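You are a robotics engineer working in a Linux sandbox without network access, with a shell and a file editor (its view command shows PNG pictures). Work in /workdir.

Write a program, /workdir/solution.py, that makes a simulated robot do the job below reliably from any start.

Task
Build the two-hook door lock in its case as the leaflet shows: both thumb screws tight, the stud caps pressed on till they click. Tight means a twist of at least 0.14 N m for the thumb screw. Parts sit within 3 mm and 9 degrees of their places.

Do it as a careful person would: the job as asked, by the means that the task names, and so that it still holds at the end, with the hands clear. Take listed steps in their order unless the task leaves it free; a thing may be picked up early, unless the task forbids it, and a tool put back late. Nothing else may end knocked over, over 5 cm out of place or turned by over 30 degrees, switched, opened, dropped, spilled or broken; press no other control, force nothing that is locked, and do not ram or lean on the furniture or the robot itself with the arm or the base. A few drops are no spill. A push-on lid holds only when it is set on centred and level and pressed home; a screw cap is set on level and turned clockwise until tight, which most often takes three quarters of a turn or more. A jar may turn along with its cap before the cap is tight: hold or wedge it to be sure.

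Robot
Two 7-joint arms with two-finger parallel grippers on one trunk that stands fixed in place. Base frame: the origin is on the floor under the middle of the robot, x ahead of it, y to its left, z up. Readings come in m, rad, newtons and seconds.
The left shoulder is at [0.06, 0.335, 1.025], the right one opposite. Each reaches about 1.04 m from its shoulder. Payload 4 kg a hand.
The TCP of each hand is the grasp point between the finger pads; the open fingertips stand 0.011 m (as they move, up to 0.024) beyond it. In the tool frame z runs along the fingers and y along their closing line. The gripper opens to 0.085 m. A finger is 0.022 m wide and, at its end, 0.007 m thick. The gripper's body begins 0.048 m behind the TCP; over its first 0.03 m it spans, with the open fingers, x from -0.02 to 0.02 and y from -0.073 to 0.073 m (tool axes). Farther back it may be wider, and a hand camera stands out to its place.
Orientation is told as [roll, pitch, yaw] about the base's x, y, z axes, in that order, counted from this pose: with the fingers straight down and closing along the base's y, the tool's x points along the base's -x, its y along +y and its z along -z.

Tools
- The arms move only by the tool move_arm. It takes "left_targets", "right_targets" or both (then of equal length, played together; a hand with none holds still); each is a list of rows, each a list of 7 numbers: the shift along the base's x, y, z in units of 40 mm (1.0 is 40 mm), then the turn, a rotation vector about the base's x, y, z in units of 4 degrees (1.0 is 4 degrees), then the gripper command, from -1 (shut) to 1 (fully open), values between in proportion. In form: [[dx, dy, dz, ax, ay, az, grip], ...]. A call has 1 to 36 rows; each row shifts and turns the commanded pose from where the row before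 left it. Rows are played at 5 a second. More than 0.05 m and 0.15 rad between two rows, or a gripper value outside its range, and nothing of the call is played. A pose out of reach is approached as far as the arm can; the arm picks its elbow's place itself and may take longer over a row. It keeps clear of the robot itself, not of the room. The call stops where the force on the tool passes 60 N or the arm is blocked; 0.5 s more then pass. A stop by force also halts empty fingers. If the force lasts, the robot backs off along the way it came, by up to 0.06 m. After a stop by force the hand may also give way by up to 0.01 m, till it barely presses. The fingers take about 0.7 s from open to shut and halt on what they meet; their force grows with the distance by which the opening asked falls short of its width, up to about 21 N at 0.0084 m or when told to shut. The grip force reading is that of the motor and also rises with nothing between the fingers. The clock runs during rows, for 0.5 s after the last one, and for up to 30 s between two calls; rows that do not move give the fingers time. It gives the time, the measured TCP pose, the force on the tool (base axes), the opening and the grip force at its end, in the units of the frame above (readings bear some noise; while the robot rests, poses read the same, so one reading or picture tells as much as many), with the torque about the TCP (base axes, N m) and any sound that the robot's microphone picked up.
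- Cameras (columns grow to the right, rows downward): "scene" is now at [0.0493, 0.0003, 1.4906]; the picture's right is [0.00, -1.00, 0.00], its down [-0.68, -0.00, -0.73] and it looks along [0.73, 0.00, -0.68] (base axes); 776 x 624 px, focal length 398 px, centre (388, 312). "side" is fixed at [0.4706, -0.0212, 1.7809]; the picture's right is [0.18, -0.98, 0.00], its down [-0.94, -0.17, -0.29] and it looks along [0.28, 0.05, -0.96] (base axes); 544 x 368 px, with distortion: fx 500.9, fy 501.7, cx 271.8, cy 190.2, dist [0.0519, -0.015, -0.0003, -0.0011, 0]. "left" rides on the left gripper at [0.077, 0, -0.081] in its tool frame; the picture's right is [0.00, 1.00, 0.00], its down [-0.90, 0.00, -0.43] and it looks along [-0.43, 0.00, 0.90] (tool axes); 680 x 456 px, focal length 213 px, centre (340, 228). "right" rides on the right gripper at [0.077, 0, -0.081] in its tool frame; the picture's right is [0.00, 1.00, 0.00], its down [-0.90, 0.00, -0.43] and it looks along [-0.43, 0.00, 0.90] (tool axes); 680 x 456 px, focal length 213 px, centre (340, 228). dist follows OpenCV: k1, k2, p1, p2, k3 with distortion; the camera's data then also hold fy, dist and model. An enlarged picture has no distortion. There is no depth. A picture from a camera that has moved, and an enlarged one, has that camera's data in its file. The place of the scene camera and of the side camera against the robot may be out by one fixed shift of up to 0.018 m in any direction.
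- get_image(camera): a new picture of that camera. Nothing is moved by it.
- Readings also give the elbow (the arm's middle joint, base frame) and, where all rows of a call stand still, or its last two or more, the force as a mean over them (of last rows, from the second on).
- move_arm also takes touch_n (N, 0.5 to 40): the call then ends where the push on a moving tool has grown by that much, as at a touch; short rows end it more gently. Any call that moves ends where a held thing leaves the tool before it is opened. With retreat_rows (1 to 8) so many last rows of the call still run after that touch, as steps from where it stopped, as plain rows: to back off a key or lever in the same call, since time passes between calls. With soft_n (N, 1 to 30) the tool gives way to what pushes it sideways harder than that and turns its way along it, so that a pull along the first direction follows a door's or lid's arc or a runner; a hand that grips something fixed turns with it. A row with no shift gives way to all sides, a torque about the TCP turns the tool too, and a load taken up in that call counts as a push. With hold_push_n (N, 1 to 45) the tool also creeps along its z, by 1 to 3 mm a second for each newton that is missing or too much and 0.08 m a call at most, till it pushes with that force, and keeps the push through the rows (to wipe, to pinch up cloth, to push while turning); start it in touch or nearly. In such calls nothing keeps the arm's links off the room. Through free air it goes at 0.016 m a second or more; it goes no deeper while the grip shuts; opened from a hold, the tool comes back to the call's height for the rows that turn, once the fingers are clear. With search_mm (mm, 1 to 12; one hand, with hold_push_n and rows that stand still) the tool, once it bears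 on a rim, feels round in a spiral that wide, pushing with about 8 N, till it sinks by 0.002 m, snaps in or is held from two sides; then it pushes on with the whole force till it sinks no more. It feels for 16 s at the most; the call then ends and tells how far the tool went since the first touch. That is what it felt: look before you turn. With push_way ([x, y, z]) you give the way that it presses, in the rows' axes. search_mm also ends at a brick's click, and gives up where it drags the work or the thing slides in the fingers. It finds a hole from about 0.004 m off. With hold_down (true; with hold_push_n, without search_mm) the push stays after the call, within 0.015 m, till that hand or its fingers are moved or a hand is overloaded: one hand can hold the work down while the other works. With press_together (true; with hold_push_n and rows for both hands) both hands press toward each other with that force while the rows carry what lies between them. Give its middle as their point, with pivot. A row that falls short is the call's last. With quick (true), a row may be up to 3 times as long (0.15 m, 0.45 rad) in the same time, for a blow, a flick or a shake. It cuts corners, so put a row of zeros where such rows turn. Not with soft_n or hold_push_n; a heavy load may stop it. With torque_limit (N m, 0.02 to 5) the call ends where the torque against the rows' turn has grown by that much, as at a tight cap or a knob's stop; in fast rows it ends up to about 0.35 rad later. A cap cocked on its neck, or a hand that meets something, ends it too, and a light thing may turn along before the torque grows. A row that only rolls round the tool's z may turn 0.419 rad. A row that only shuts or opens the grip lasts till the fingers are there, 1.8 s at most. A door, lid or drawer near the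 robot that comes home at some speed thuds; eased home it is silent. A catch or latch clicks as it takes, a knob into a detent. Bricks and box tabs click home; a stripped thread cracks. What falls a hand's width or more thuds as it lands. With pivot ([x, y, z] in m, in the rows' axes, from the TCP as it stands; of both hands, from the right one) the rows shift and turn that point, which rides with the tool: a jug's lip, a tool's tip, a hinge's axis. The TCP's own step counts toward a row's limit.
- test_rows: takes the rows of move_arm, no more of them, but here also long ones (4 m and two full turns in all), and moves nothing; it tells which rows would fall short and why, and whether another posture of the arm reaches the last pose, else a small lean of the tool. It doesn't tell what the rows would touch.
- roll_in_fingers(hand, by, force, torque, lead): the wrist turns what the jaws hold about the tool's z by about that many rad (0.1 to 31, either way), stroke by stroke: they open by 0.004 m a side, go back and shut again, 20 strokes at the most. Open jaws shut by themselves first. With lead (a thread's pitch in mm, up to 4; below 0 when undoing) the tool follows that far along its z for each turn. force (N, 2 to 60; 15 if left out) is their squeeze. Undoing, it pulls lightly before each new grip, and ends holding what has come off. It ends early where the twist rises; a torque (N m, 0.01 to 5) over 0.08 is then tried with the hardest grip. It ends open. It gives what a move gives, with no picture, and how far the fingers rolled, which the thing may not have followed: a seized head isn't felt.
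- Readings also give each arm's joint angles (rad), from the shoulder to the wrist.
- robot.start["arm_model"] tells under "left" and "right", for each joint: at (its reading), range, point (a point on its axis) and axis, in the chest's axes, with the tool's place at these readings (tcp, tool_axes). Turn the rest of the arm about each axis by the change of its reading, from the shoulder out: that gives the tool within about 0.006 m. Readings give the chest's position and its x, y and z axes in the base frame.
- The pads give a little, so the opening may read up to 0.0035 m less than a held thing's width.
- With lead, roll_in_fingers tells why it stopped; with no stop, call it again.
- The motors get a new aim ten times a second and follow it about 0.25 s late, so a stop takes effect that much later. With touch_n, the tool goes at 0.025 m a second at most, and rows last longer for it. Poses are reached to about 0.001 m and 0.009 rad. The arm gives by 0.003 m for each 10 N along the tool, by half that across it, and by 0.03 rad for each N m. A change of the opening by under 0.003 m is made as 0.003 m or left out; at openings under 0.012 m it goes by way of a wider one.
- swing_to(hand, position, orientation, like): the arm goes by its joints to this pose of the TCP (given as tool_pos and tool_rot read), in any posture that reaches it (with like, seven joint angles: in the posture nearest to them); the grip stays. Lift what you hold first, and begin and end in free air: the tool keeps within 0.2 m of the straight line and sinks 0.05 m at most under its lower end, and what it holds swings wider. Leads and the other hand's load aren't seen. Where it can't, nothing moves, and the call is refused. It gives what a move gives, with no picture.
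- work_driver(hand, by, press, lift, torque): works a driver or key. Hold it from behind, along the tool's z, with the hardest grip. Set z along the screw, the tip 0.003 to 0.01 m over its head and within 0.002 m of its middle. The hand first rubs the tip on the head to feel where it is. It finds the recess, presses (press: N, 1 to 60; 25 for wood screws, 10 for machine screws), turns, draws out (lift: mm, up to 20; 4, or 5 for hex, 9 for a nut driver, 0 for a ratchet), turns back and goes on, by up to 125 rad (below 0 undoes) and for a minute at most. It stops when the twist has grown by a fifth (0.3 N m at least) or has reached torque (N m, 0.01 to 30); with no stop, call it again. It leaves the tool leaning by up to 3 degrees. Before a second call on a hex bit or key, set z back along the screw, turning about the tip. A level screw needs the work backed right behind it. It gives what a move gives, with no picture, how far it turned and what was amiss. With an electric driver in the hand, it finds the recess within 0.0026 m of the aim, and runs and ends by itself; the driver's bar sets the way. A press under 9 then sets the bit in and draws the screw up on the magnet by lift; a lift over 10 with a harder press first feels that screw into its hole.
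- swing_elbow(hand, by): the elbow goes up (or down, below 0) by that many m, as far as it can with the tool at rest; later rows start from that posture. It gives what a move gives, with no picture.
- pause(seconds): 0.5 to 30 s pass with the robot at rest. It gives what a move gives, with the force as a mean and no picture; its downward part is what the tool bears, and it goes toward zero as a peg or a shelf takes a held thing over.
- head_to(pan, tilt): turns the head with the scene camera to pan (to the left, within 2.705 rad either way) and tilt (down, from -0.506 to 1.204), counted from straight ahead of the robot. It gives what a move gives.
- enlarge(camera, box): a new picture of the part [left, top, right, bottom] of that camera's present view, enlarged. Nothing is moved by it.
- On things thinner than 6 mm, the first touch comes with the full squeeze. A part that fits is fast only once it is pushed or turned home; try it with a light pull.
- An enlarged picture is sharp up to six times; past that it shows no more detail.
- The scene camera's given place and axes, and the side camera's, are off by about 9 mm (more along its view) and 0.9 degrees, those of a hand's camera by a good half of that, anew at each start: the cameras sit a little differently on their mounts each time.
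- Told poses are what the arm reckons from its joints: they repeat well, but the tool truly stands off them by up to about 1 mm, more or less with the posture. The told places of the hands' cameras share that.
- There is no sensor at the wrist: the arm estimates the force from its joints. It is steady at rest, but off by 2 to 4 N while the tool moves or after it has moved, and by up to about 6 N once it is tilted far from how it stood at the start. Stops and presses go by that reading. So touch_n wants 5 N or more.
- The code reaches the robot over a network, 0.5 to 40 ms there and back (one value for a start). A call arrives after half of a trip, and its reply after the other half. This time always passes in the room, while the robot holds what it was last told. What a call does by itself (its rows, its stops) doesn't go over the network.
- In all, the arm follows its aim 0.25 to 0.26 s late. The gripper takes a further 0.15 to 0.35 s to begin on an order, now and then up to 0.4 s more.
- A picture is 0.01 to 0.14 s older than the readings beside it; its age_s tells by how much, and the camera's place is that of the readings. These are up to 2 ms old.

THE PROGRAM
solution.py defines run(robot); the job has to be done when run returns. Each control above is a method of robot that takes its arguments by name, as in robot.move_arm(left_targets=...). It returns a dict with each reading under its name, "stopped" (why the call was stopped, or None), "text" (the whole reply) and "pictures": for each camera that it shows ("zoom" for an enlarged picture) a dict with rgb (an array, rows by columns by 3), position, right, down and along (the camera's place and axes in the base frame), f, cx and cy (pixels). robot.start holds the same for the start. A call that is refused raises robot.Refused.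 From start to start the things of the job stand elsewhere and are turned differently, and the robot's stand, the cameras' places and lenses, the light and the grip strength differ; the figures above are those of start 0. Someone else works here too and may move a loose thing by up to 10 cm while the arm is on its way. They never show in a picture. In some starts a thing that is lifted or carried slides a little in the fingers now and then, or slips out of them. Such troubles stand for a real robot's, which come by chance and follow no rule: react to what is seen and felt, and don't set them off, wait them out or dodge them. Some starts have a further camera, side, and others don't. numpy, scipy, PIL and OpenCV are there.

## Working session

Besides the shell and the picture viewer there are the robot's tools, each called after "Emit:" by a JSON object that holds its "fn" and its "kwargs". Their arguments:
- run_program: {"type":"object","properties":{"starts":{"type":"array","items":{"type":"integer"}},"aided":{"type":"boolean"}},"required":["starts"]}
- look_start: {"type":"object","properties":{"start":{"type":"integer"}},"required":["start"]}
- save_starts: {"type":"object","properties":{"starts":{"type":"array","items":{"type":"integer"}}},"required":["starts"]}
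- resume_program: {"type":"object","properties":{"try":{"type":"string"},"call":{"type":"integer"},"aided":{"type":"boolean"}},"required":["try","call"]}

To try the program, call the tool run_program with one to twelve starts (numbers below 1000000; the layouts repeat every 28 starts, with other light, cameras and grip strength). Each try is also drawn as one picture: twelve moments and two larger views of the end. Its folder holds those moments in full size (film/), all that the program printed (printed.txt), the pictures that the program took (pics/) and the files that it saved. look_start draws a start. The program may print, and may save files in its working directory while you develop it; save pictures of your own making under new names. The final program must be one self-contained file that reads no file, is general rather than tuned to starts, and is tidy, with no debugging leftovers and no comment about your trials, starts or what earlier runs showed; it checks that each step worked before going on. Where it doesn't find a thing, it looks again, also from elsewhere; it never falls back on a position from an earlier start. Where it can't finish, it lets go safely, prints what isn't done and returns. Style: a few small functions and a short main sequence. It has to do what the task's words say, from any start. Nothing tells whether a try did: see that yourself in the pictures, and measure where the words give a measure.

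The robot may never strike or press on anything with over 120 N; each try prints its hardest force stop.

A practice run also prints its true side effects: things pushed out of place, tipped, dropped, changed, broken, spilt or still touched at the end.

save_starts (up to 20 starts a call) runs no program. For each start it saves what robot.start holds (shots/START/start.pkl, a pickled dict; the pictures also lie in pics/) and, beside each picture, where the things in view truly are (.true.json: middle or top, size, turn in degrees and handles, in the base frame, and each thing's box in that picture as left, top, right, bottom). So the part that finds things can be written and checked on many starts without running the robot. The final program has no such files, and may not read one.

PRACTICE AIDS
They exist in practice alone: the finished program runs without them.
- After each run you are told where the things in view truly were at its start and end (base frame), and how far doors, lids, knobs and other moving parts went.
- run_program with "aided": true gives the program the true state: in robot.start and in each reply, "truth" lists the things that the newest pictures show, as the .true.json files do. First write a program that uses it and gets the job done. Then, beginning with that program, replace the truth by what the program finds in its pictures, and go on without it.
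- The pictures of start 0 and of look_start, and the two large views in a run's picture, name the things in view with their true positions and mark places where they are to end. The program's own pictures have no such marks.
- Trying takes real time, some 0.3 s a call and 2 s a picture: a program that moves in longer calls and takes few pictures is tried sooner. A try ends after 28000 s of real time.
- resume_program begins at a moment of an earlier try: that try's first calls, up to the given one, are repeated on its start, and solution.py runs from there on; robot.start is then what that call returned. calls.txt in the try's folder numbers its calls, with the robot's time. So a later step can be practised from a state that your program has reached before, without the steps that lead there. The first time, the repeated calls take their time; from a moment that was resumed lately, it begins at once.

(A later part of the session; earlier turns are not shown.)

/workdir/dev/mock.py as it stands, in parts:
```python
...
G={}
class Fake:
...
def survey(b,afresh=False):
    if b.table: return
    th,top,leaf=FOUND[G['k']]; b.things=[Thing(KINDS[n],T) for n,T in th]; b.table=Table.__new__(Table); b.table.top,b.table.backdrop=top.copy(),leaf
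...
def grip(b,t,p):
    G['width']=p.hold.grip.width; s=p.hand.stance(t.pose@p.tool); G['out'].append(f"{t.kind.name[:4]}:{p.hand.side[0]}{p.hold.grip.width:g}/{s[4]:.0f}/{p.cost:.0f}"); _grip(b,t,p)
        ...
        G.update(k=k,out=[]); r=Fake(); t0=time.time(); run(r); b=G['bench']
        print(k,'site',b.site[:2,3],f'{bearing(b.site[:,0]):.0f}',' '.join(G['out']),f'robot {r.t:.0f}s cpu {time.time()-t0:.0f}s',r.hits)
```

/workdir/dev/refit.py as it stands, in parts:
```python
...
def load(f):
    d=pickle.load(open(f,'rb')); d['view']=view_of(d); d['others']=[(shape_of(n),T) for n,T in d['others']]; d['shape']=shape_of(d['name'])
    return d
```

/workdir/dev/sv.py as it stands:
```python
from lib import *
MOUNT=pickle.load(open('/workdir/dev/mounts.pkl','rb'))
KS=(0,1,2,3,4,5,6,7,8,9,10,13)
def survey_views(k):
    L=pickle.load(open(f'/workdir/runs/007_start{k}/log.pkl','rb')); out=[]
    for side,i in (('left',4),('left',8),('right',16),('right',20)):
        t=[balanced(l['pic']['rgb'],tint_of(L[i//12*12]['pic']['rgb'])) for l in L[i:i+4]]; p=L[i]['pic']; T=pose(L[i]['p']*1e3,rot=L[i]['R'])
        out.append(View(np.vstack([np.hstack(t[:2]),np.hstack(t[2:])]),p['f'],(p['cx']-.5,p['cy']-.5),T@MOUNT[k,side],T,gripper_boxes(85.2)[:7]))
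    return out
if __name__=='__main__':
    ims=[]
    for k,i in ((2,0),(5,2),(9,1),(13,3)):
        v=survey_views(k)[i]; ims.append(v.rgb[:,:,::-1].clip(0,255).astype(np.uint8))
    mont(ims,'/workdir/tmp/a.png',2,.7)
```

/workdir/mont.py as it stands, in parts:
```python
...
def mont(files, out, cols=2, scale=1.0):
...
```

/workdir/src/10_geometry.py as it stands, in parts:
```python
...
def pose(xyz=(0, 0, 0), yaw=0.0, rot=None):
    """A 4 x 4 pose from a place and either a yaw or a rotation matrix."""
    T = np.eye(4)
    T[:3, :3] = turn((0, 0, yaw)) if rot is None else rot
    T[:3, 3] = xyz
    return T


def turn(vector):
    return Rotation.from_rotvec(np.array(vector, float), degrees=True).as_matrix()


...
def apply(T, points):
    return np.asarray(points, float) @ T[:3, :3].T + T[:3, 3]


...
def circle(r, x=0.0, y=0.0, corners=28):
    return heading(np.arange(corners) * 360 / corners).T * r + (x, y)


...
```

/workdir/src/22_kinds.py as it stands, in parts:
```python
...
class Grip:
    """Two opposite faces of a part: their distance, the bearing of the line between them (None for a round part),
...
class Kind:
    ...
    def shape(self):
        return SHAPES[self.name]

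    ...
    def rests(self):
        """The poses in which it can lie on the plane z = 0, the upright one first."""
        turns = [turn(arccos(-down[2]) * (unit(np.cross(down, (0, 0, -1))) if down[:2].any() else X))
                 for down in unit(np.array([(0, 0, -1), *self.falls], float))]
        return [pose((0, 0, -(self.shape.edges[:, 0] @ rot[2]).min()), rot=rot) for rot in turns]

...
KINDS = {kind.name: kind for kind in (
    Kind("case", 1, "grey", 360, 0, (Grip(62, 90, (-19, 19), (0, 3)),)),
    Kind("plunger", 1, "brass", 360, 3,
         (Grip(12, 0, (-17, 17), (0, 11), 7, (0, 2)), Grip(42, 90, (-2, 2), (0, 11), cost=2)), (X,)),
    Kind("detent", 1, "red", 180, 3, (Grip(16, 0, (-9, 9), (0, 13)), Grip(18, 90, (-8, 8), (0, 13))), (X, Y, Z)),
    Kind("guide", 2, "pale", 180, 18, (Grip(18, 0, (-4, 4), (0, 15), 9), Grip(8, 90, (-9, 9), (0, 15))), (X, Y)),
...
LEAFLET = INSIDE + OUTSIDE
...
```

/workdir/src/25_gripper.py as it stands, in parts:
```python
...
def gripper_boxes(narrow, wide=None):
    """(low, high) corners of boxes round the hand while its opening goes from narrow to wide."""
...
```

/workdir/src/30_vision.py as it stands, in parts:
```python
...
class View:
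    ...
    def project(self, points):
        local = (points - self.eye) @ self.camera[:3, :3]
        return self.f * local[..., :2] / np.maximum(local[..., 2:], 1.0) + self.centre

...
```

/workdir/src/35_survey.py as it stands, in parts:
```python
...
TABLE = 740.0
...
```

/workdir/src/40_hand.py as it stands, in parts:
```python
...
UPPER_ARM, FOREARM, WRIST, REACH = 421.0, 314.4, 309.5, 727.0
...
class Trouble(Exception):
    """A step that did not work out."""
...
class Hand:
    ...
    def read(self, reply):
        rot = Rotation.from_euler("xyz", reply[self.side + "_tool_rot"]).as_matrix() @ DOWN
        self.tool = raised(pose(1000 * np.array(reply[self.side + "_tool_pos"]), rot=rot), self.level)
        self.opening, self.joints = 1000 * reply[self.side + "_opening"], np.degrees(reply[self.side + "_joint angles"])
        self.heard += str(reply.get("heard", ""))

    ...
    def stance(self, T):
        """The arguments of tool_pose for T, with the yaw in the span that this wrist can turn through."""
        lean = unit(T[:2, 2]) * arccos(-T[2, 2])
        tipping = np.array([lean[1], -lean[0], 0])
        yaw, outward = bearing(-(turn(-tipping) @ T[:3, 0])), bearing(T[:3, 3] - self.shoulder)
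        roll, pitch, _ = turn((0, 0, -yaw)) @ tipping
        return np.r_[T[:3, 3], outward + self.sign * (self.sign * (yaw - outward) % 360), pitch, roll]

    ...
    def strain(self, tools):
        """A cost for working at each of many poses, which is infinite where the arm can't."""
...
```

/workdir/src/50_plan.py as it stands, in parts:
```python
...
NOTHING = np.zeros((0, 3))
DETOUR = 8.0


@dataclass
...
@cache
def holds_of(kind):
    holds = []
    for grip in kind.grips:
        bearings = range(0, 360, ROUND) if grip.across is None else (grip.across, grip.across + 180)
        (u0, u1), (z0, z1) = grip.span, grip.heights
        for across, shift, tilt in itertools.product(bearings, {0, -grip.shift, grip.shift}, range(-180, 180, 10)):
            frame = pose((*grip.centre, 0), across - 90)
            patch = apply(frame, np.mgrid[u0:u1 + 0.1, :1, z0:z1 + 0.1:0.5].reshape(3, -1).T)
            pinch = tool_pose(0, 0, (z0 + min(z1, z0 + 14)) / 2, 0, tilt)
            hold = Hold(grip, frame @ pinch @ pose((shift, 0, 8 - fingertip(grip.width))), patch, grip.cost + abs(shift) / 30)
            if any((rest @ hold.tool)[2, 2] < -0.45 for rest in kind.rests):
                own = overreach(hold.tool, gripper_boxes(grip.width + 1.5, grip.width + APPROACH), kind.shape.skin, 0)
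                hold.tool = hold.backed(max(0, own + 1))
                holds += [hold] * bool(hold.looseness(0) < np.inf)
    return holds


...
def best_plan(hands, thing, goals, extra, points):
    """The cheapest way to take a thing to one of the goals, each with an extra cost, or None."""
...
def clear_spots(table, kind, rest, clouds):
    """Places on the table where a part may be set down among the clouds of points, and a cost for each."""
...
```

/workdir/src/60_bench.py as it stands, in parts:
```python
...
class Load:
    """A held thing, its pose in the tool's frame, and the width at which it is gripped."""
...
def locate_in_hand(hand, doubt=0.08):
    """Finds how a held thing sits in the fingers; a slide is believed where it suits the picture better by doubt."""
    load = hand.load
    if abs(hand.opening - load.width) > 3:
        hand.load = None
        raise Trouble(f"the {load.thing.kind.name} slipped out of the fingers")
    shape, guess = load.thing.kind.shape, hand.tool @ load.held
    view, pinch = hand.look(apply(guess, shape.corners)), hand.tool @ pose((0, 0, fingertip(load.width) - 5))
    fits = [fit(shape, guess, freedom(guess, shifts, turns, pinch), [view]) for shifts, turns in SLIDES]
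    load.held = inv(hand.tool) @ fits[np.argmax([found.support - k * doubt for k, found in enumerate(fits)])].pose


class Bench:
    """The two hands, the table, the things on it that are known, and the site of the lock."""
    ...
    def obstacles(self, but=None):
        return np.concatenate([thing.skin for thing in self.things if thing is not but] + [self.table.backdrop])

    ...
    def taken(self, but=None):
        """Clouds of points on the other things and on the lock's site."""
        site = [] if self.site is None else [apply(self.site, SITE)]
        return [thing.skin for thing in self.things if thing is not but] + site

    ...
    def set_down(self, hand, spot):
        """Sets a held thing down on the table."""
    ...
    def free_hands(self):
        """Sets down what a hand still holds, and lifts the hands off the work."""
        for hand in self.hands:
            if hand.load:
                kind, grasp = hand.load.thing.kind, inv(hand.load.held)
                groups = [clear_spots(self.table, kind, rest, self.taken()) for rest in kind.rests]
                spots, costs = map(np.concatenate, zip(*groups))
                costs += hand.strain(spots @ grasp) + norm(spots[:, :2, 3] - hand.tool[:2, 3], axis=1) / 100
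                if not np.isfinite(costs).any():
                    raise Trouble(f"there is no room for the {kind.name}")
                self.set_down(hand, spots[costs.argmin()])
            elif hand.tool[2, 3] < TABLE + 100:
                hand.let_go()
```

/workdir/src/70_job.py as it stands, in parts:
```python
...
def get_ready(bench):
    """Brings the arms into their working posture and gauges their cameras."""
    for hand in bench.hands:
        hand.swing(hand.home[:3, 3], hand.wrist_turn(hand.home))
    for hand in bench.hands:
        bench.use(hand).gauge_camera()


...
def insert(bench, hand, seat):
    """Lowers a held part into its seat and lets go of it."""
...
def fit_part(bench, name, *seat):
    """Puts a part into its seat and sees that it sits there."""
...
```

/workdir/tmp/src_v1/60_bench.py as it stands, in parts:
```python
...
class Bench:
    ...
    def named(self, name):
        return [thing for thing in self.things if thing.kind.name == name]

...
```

```bash
cd /workdir; cat > tmp/t5.py <<'EOF'
import sys; sys.path.insert(0,'/workdir/dev')
from mock import *
G.update(k=8,out=[]); r=Fake(); b=Bench(r); b.survey()
t=[t for t in b.things if t.kind.name=='lever'][0]; h=b.hands[1]
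e=b.table.backdrop; print(e[(e[:,2]==TABLE)&(e[:,1]<-250)&(e[:,1]>-520)][:34,:2].astype(int).tolist())
for hold in holds_of(t.kind):
    T=t.pose@hold.tool
    if T[2,2]>-.45: continue
    wrist=apply(T,(0,0,-WRIST))-h.shoulder
    if norm(wrist)<740 and abs(h.stance(T)[4])<45:
        bx=gripper_boxes(hold.grip.width,hold.grip.width+7); q=apply(inv(T),e); hit={}
        for i,(lo,hi) in enumerate(bx):
            m=np.all((q>lo-(1.5,1.5,999))&(q<hi+1.5),1)
            if m.any(): hit[i]=e[m][0].astype(int).tolist()
        print(hold.grip.width,h.stance(T).round(),f'strain {h.strain(T):.1f}',hit)
EOF
python tmp/t5.py | head -70
```

```text
[[970, -512], [970, -504], [970, -496], [970, -488], [974, -480], [974, -472], [974, -464], [974, -456], [974, -448], [970, -440], [970, -432], [970, -424], [970, -416], [970, -408], [970, -400], [970, -392], [970, -384], [970, -376], [932, -368], [856, -360], [848, -352], [848, -344], [848, -336], [848, -328], [848, -320], [848, -312], [848, -304], [848, -296], [848, -288], [848, -280], [848, -272], [848, -264], [848, -256], [1005, -512]]
40.5 [ 900. -426.  760. -202.   30.   -0.] strain 2.0 {5: [870, -360, 812], 6: [895, -352, 800], 7: [860, -352, 800]}
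40.5 [ 898. -425.  758. -202.   40.   -0.] strain 2.9 {5: [868, -360, 800], 6: [865, -360, 788], 7: [860, -352, 800]}
40.5 [ 896. -424.  757. -202.   30.   -0.] strain 2.0 {5: [868, -360, 800], 6: [868, -360, 800], 7: [860, -352, 800]}
40.5 [ 894. -423.  755. -202.   40.   -0.] strain 2.9 {5: [865, -360, 788], 6: [865, -360, 788], 7: [860, -352, 800]}
40.5 [ 904. -427.  762. -202.   30.   -0.] strain 2.0 {5: [872, -360, 824], 6: [895, -352, 800], 7: [860, -352, 800]}
40.5 [ 901. -426.  761. -202.   40.   -0.] strain 2.9 {5: [868, -360, 800], 6: [868, -360, 800], 7: [860, -352, 800]}
40.5 [ 898. -425.  758.  -22.  -40.    0.] strain 2.9 {2: [868, -360, 800], 6: [865, -360, 788], 7: [860, -352, 800]}
40.5 [ 900. -426.  760.  -22.  -30.    0.] strain 3.2 {2: [870, -360, 812], 6: [895, -352, 800], 7: [860, -352, 800]}
40.5 [ 901. -426.  761.  -22.  -40.    0.] strain 2.9 {2: [868, -360, 800], 6: [868, -360, 800], 7: [860, -352, 800]}
40.5 [ 904. -427.  762.  -22.  -30.    0.] strain 3.3 {2: [872, -360, 824], 6: [895, -352, 800], 7: [860, -352, 800]}
40.5 [ 894. -423.  755.  -22.  -40.    0.] strain 2.9 {2: [865, -360, 788], 6: [865, -360, 788], 7: [860, -352, 800]}
40.5 [ 896. -424.  757.  -22.  -30.    0.] strain 3.1 {2: [868, -360, 800], 6: [868, -360, 800], 7: [860, -352, 800]}
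```

```bash
cd /workdir; cat > tmp/t6.py <<'EOF'
import sys; sys.path.insert(0,'/workdir/dev')
from sv import *
FOUND=pickle.load(open('/workdir/dev/found.pkl','rb'))
ims=[]
for k,i in ((8,3),(8,2),(5,1),(13,1)):
    v=survey_views(k)[i]; im=v.rgb[:,:,::-1].clip(0,255).astype(np.uint8).copy(); e=FOUND[k][2]; n=len(e)//75
    for z in (0,8,16):
        for u in v.project(e[3*z*n:3*z*n+n]): cv2.circle(im,tuple(np.int32(u)),2,(255,0,255),-1)
    ims.append(im)
mont(ims,'tmp/m.png',2,.7)
EOF
python tmp/t6.py
```

```text
(no output)
```

View /workdir/tmp/m.png

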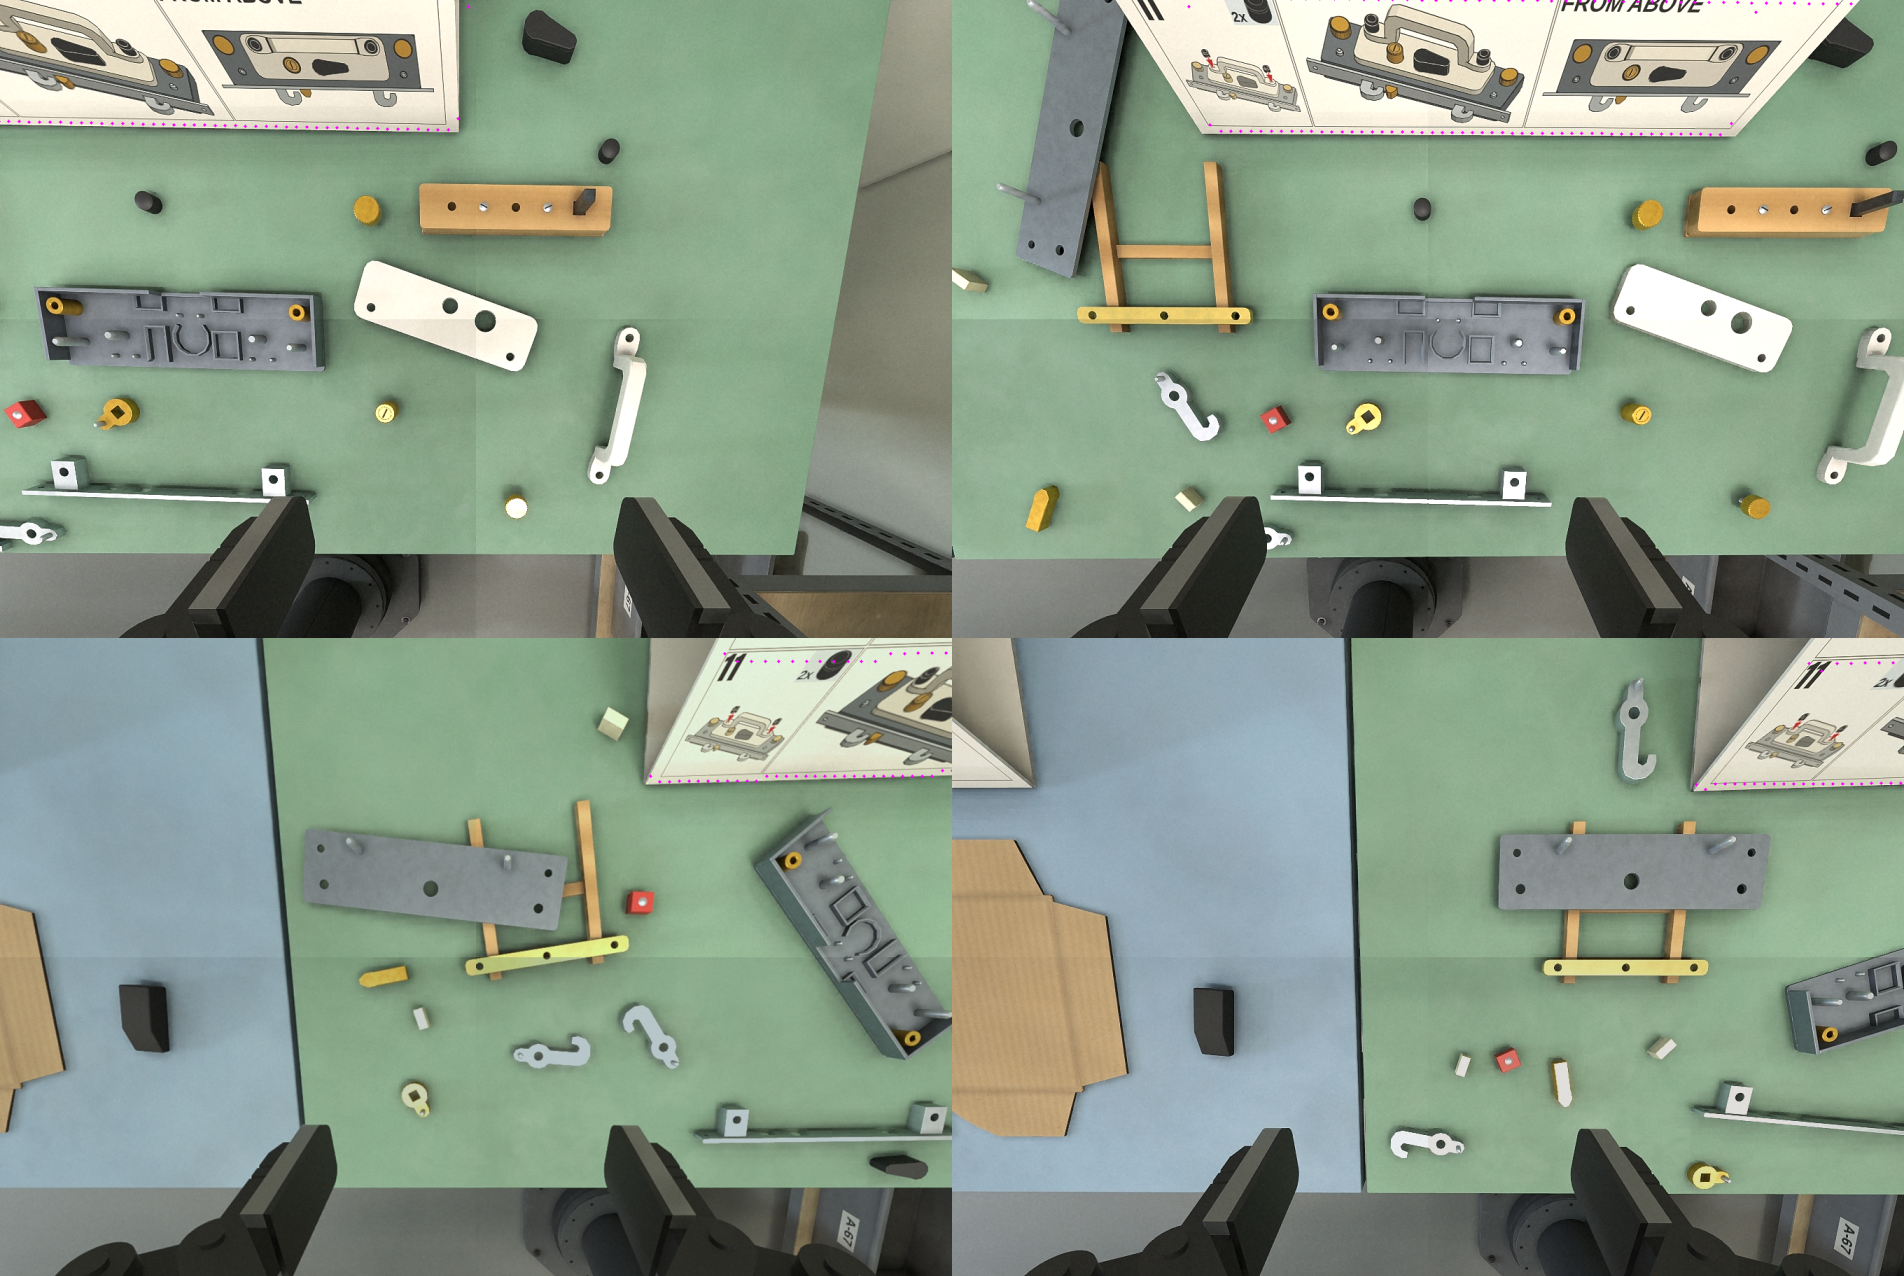

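```bash
cd /workdir; python - <<'EOF'
p='/workdir/src/50_plan.py'; s=open(p).read()
s=s.replace('''@cache
def holds_of(kind):
    holds = []
    for grip in kind.grips:
''','''def corner_grips(kind):
    """Grips on opposite corners of a plain small part, for where its faces can't be got at."""
    outline = kind.shape.solids[0].rings[1, :, :2]
    for across in range(0, 180, 15) if kind.name in PLAIN else ():
        frame = turn((0, 0, across))[:2, :2]
        ends = outline[[np.argmin(outline @ frame[:, 0]), np.argmax(outline @ frame[:, 0])]]
        width, skew = np.abs((ends[1] - ends[0]) @ frame)
        if across % 90 and skew < min(14, 0.45 * width):
            yield Grip(width, across, (-1, 1), (0, kind.shape.high[2] - skew / 3), 8 - skew / 2, ends.mean(0), 12)


@cache
def holds_of(kind):
    holds = []
    for grip in (*kind.grips, *corner_grips(kind)):
''').replace('DETOUR = 8.0\n','DETOUR = 8.0\nPLAIN = ("plunger", "detent", "guide", "lever")\n')
open(p,'w').write(s)
p='/workdir/src/60_bench.py'; s=open(p).read()
s=s.replace('''    if abs(hand.opening - load.width) > 3:
        hand.load = None
        raise Trouble(f"the {load.thing.kind.name} slipped out of the fingers")
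''','''    if abs(hand.opening - load.width) > 3:
        hand.load = Load(load.thing, load.held, hand.opening) if hand.opening > 2 else None
        raise Trouble(f"the {load.thing.kind.name} slipped in the fingers")
''')
s=s.replace('''        """Sets down what a hand still holds, and lifts the hands off the work."""''','''        """Sets down what a hand still holds, to be found anew, and lifts the hands off the work."""''')
s=s.replace('''                self.set_down(hand, spots[costs.argmin()])
''','''                self.set_down(hand, spots[costs.argmin()])
                self.things.pop()
''')
open(p,'w').write(s)
EOF
python dev/mock.py 8 13| cut -c1-700
cat > dev/t_fall.py <<'EOF'
import sys; sys.path.insert(0,'/workdir/dev')
from mock import *
import mock
# every kind in every fallen rest at a few places: can it be examined and fetched?
mock.CHECK=True
rng=np.random.default_rng(int(sys.argv[1]))
for name in sys.argv[2:] or [n for n,k in KINDS.items() if k.falls]:
    kind=KINDS[name]; idx=[p[0] for p in LEAFLET].index(name)
    for ri,rest in enumerate(kind.rests[1:],1):
      for rep in range(2):
        G.update(k=3,out=[]); r=Fake(); b=Bench(r); get_ready(b); b.survey(); b.site=pose((600,0,TABLE),100)
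        case=named(b.things,'case')[0]; case.pose,case.seat=b.site,np.eye(4)
        for n,*s in LEAFLET[:idx]:
            t=named(b.loose,n)[0]; t.seat=pose(s); t.pose=b.site@t.seat
        t=named(b.loose,name)[0]
        for o in named(b.loose,name)[1:]: b.things.remove(o)
        spots,c=clear_spots(b.table,kind,rest,b.taken(t)); t.pose=spots[rng.choice(np.flatnonzero(c<3))]@pose(); t0=time.time()
        ex=best_plan(b.hands,t,[t.pose],[0],b.obstacles(t)) is not None; at=t.pose[:2,3].round()
        try: fit_part(b,*LEAFLET[idx]); res='ok'
        except Trouble as e: res=str(e)
        print(name,ri,at,'' if ex else 'NOEXAM',res,' '.join(G['out']),f'{time.time()-t0:.0f}s',r.hits-{('stand','spindle')} or '')
EOF
(python dev/t_fall.py 0 plunger detent guide hub hook > tmp/m1.txt 2>&1 &); python dev/t_fall.py 0 screw spindle lever cylinder handle cap > tmp/m2.txt 2>&1; sleep 5; cat tmp/m1.txt tmp/m2.txt
```

```text
The lock is built.
8 site [ 660. -130.] 70 case:r62/0/4>TABLE plun:r42/10/7 dete:r16/0/1 guid:r18/0/2 guid:l18/0/5>TABLE guid:r18/0/3 hub:r34.8/0/3 hook:r22/0/2 hook:l22/10/4 bar:r13/30/7 face:r4/0/1 cove:l58/20/14>TABLE cove:r58/0/4 scre:r19.8/0/1 scre:r19.8/-10/3 back:r48/0/1 spin:r8/10/3 leve:r37.4982/40/22>TABLE leve:r19/0/1 cyli:r17/0/1 hand:r14/0/2 cap:r14/20/4 cap:r14/20/4 robot 774s cpu 25s {('stand', 'spindle')}
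The lock is built.
13 site [640. -10.] 90 case:r62/0/4>TABLE plun:l12/0/2 dete:l16/0/1 guid:l18/0/2 guid:l18/0/2 hub:l34.8/0/3 hook:l22/0/3 hook:l5/30/18>TABLE hook:l22/0/2 bar:l13/-0/2 face:r4/0/1 cove:l6/20/12 scre:r19.8/0/1 scre:r19.8/10/3 back:r48/0/1 spin:r8/10/3 leve:r19/0/1 cyli:r17/0/1 hand:r14/0/2 cap:r14/0/1 cap:r14/-10/3 robot 752s cpu 19s {('stand', 'spindle')}
plunger 1 [580. 280.]  ok plun:l42/-30/14>TABLE plun:l12/0/3 3s {('hook', 'plunger')}
plunger 1 [ 700. -320.]  ok plun:r42/-30/15>TABLE plun:r12/0/3 2s {('hook', 'plunger')}
detent 1 [ 520. -110.]  ok dete:r18/-30/12>TABLE dete:l18/0/1 5s 
detent 1 [ 520. -110.]  ok dete:l18/-30/12>TABLE dete:l18/0/1 4s 
detent 2 [700. 190.]  ok dete:r16/60/12>TABLE dete:l18/0/1 4s 
detent 2 [640. 250.]  ok dete:l16/-30/11>TABLE dete:l18/0/1 4s 
detent 3 [730. 190.]  ok dete:l16/-30/28>TABLE(lying) dete:r16/60/10>TABLE dete:l18/0/1 8s 
detent 3 [ 580. -440.]  ok dete:r16/-30/29>TABLE(lying) dete:r16/-30/11>TABLE dete:r18/0/1 7s 
guide 1 [ 520. -260.]  ok guid:r8/-30/12>TABLE guid:r18/0/2 3s 
guide 1 [730. 100.]  ok guid:r8/60/11>TABLE guid:l18/0/2 3s 
guide 2 [520. 310.]  ok guid:l18/-30/12>TABLE guid:l18/0/2 3s 
guide 2 [ 520. -260.]  ok guid:r18/-30/13>TABLE guid:r18/0/2 3s 
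hub 1 [730. -20.]  no hand can take the hub there  1s 
hub 1 [760. 100.]  no hand can take the hub there  1s 
hub 2 [700.  40.] NOEXAM no hand can take the hub there  1s 
hub 2 [760. -80.] NOEXAM no hand can take the hub there  1s 
hook 1 [700. 190.]  no hand can take the hook there hook:l22/-3/46>TABLE(lying) hook:l22/-3/46>TABLE(lying) hook:l22/-3/46>TABLE(lying) hook:l22/-3/46>TABLE(lying) 6s 
hook 1 [700. 100.]  ok hook:l22/3/46>TABLE(lying) hook:l70/-29/37>TABLE(lying) hook:l70/-30/15>TABLE hook:l22/0/2 7s 
hook 2 [640. 190.]  ok hook:l70/-0/29>TABLE(lying) hook:l70/-30/15>TABLE hook:l22/0/2 4s 
hook 2 [580. 370.]  ok hook:l70/0/29>TABLE(lying) hook:l70/-30/15>TABLE hook:l22/0/2 4s 
screw 1 [550. 340.]  ok scre:l19.8/50/10>TABLE scre:l19.8/0/1 3s 
screw 1 [640. 370.]  ok scre:l19.8/-30/10>TABLE scre:l19.8/0/1 3s 
screw 2 [520. 190.]  ok scre:l19.8/-30/27>TABLE(lying) scre:l19.8/50/10>TABLE scre:l19.8/0/1 7s 
screw 2 [ 550. -320.]  ok scre:r19.8/-30/29>TABLE(lying) scre:r19.8/-30/11>TABLE scre:r19.8/0/1 7s 
screw 3 [ 610. -200.]  ok scre:r19.8/27/7>TABLE scre:r19.8/0/1 4s 
screw 3 [610. 400.]  ok scre:l19.8/-17/7>TABLE scre:l19.8/0/1 3s 
spindle 1 [760. -20.]  ok spin:r8/20/22>TABLE(lying) spin:l8/50/10>TABLE spin:r8/0/1 5s 
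spindle 1 [550. 310.]  ok spin:l8/-30/10>TABLE spin:l8/0/1 2s 
lever 1 [760. 130.]  ok leve:l40.5/20/29>TABLE(lying) leve:l40.5/59/13>TABLE leve:l19/0/1 9s 
lever 1 [ 700. -350.]  ok leve:r40.5/-30/16>TABLE leve:r19/0/1 4s 
lever 2 [730. -20.]  ok leve:r40.5/-30/16>TABLE leve:l19/0/1 7s 
lever 2 [ 520. -440.]  ok leve:r40.5/59/13>TABLE leve:r19/0/1 4s 
lever 3 [730.  10.]  ok leve:r39.7412/-30/43>TABLE(lying) leve:r40.5/-0/27>TABLE(lying) leve:r40.5/-30/16>TABLE leve:r19/0/1 13s 
lever 3 [580. 190.]  ok leve:l40.5/-30/33>TABLE(lying) leve:l40.5/-30/15>TABLE leve:l19/0/1 10s 
cylinder 1 [ 670. -200.]  no hand can take the cylinder there cyli:r17/0/19>TABLE(lying) cyli:r17/0/19>TABLE(lying) cyli:r17/0/19>TABLE(lying) cyli:r17/0/19>TABLE(lying) 11s 
cylinder 1 [ 730. -260.]  ok cyli:r17/-30/10>TABLE cyli:r17/0/1 4s 
cylinder 2 [640. 310.]  ok cyli:l17/0/36>TABLE(lying) cyli:l17/60/26>TABLE(lying) cyli:l17/60/10>TABLE cyli:l17/0/1 10s 
cylinder 2 [ 640. -320.]  ok cyli:r17/0/36>TABLE(lying) cyli:r17/60/27>TABLE(lying) cyli:r17/60/10>TABLE cyli:r17/0/1 10s 
handle 1 [660. 220.]  no hand can take the handle there  1s 
handle 1 [580. 400.]  no hand can take the handle there  1s 
cap 1 [610. 160.]  ok cap:l14/-30/12>TABLE cap:l14/0/1 7s 
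cap 1 [700. 100.]  ok cap:r14/-30/12>TABLE cap:l14/0/1 7s 
cap 2 [ 520. -170.]  ok cap:r14/0/38>TABLE(lying) cap:r14/60/30>TABLE(lying) cap:r14/-30/12>TABLE cap:r14/0/1 15s 
cap 2 [ 520. -260.]  ok cap:r14/0/38>TABLE(lying) cap:r14/60/30>TABLE(lying) cap:r14/-30/12>TABLE cap:r14/0/1 14s 
```

```bash
cd /workdir && ls && wc -l src/*.py dev/harness.py && cat build.sh
```

```text
__pycache__
build.sh
dev
mont.py
pics
runs
shots
solution.py
src
start0
tmp
   16 src/00_head.py
  194 src/10_geometry.py
  102 src/20_parts.py
  112 src/22_kinds.py
   45 src/25_gripper.py
  209 src/30_vision.py
  207 src/35_survey.py
  210 src/40_hand.py
  188 src/50_plan.py
  253 src/60_bench.py
  197 src/70_job.py
  107 dev/harness.py
 1840 total
#!/bin/sh
# build.sh [extra dev files...] : joins src/*.py (and any dev additions) into solution.py
cd /workdir && python - "$@" <<'PY'
import glob,sys
open('solution.py','w').write('\n\n'.join(open(f).read().strip('\n')+'\n' for f in sorted(glob.glob('src/*.py'))+sys.argv[1:]))
PY
python -m py_compile solution.py
```

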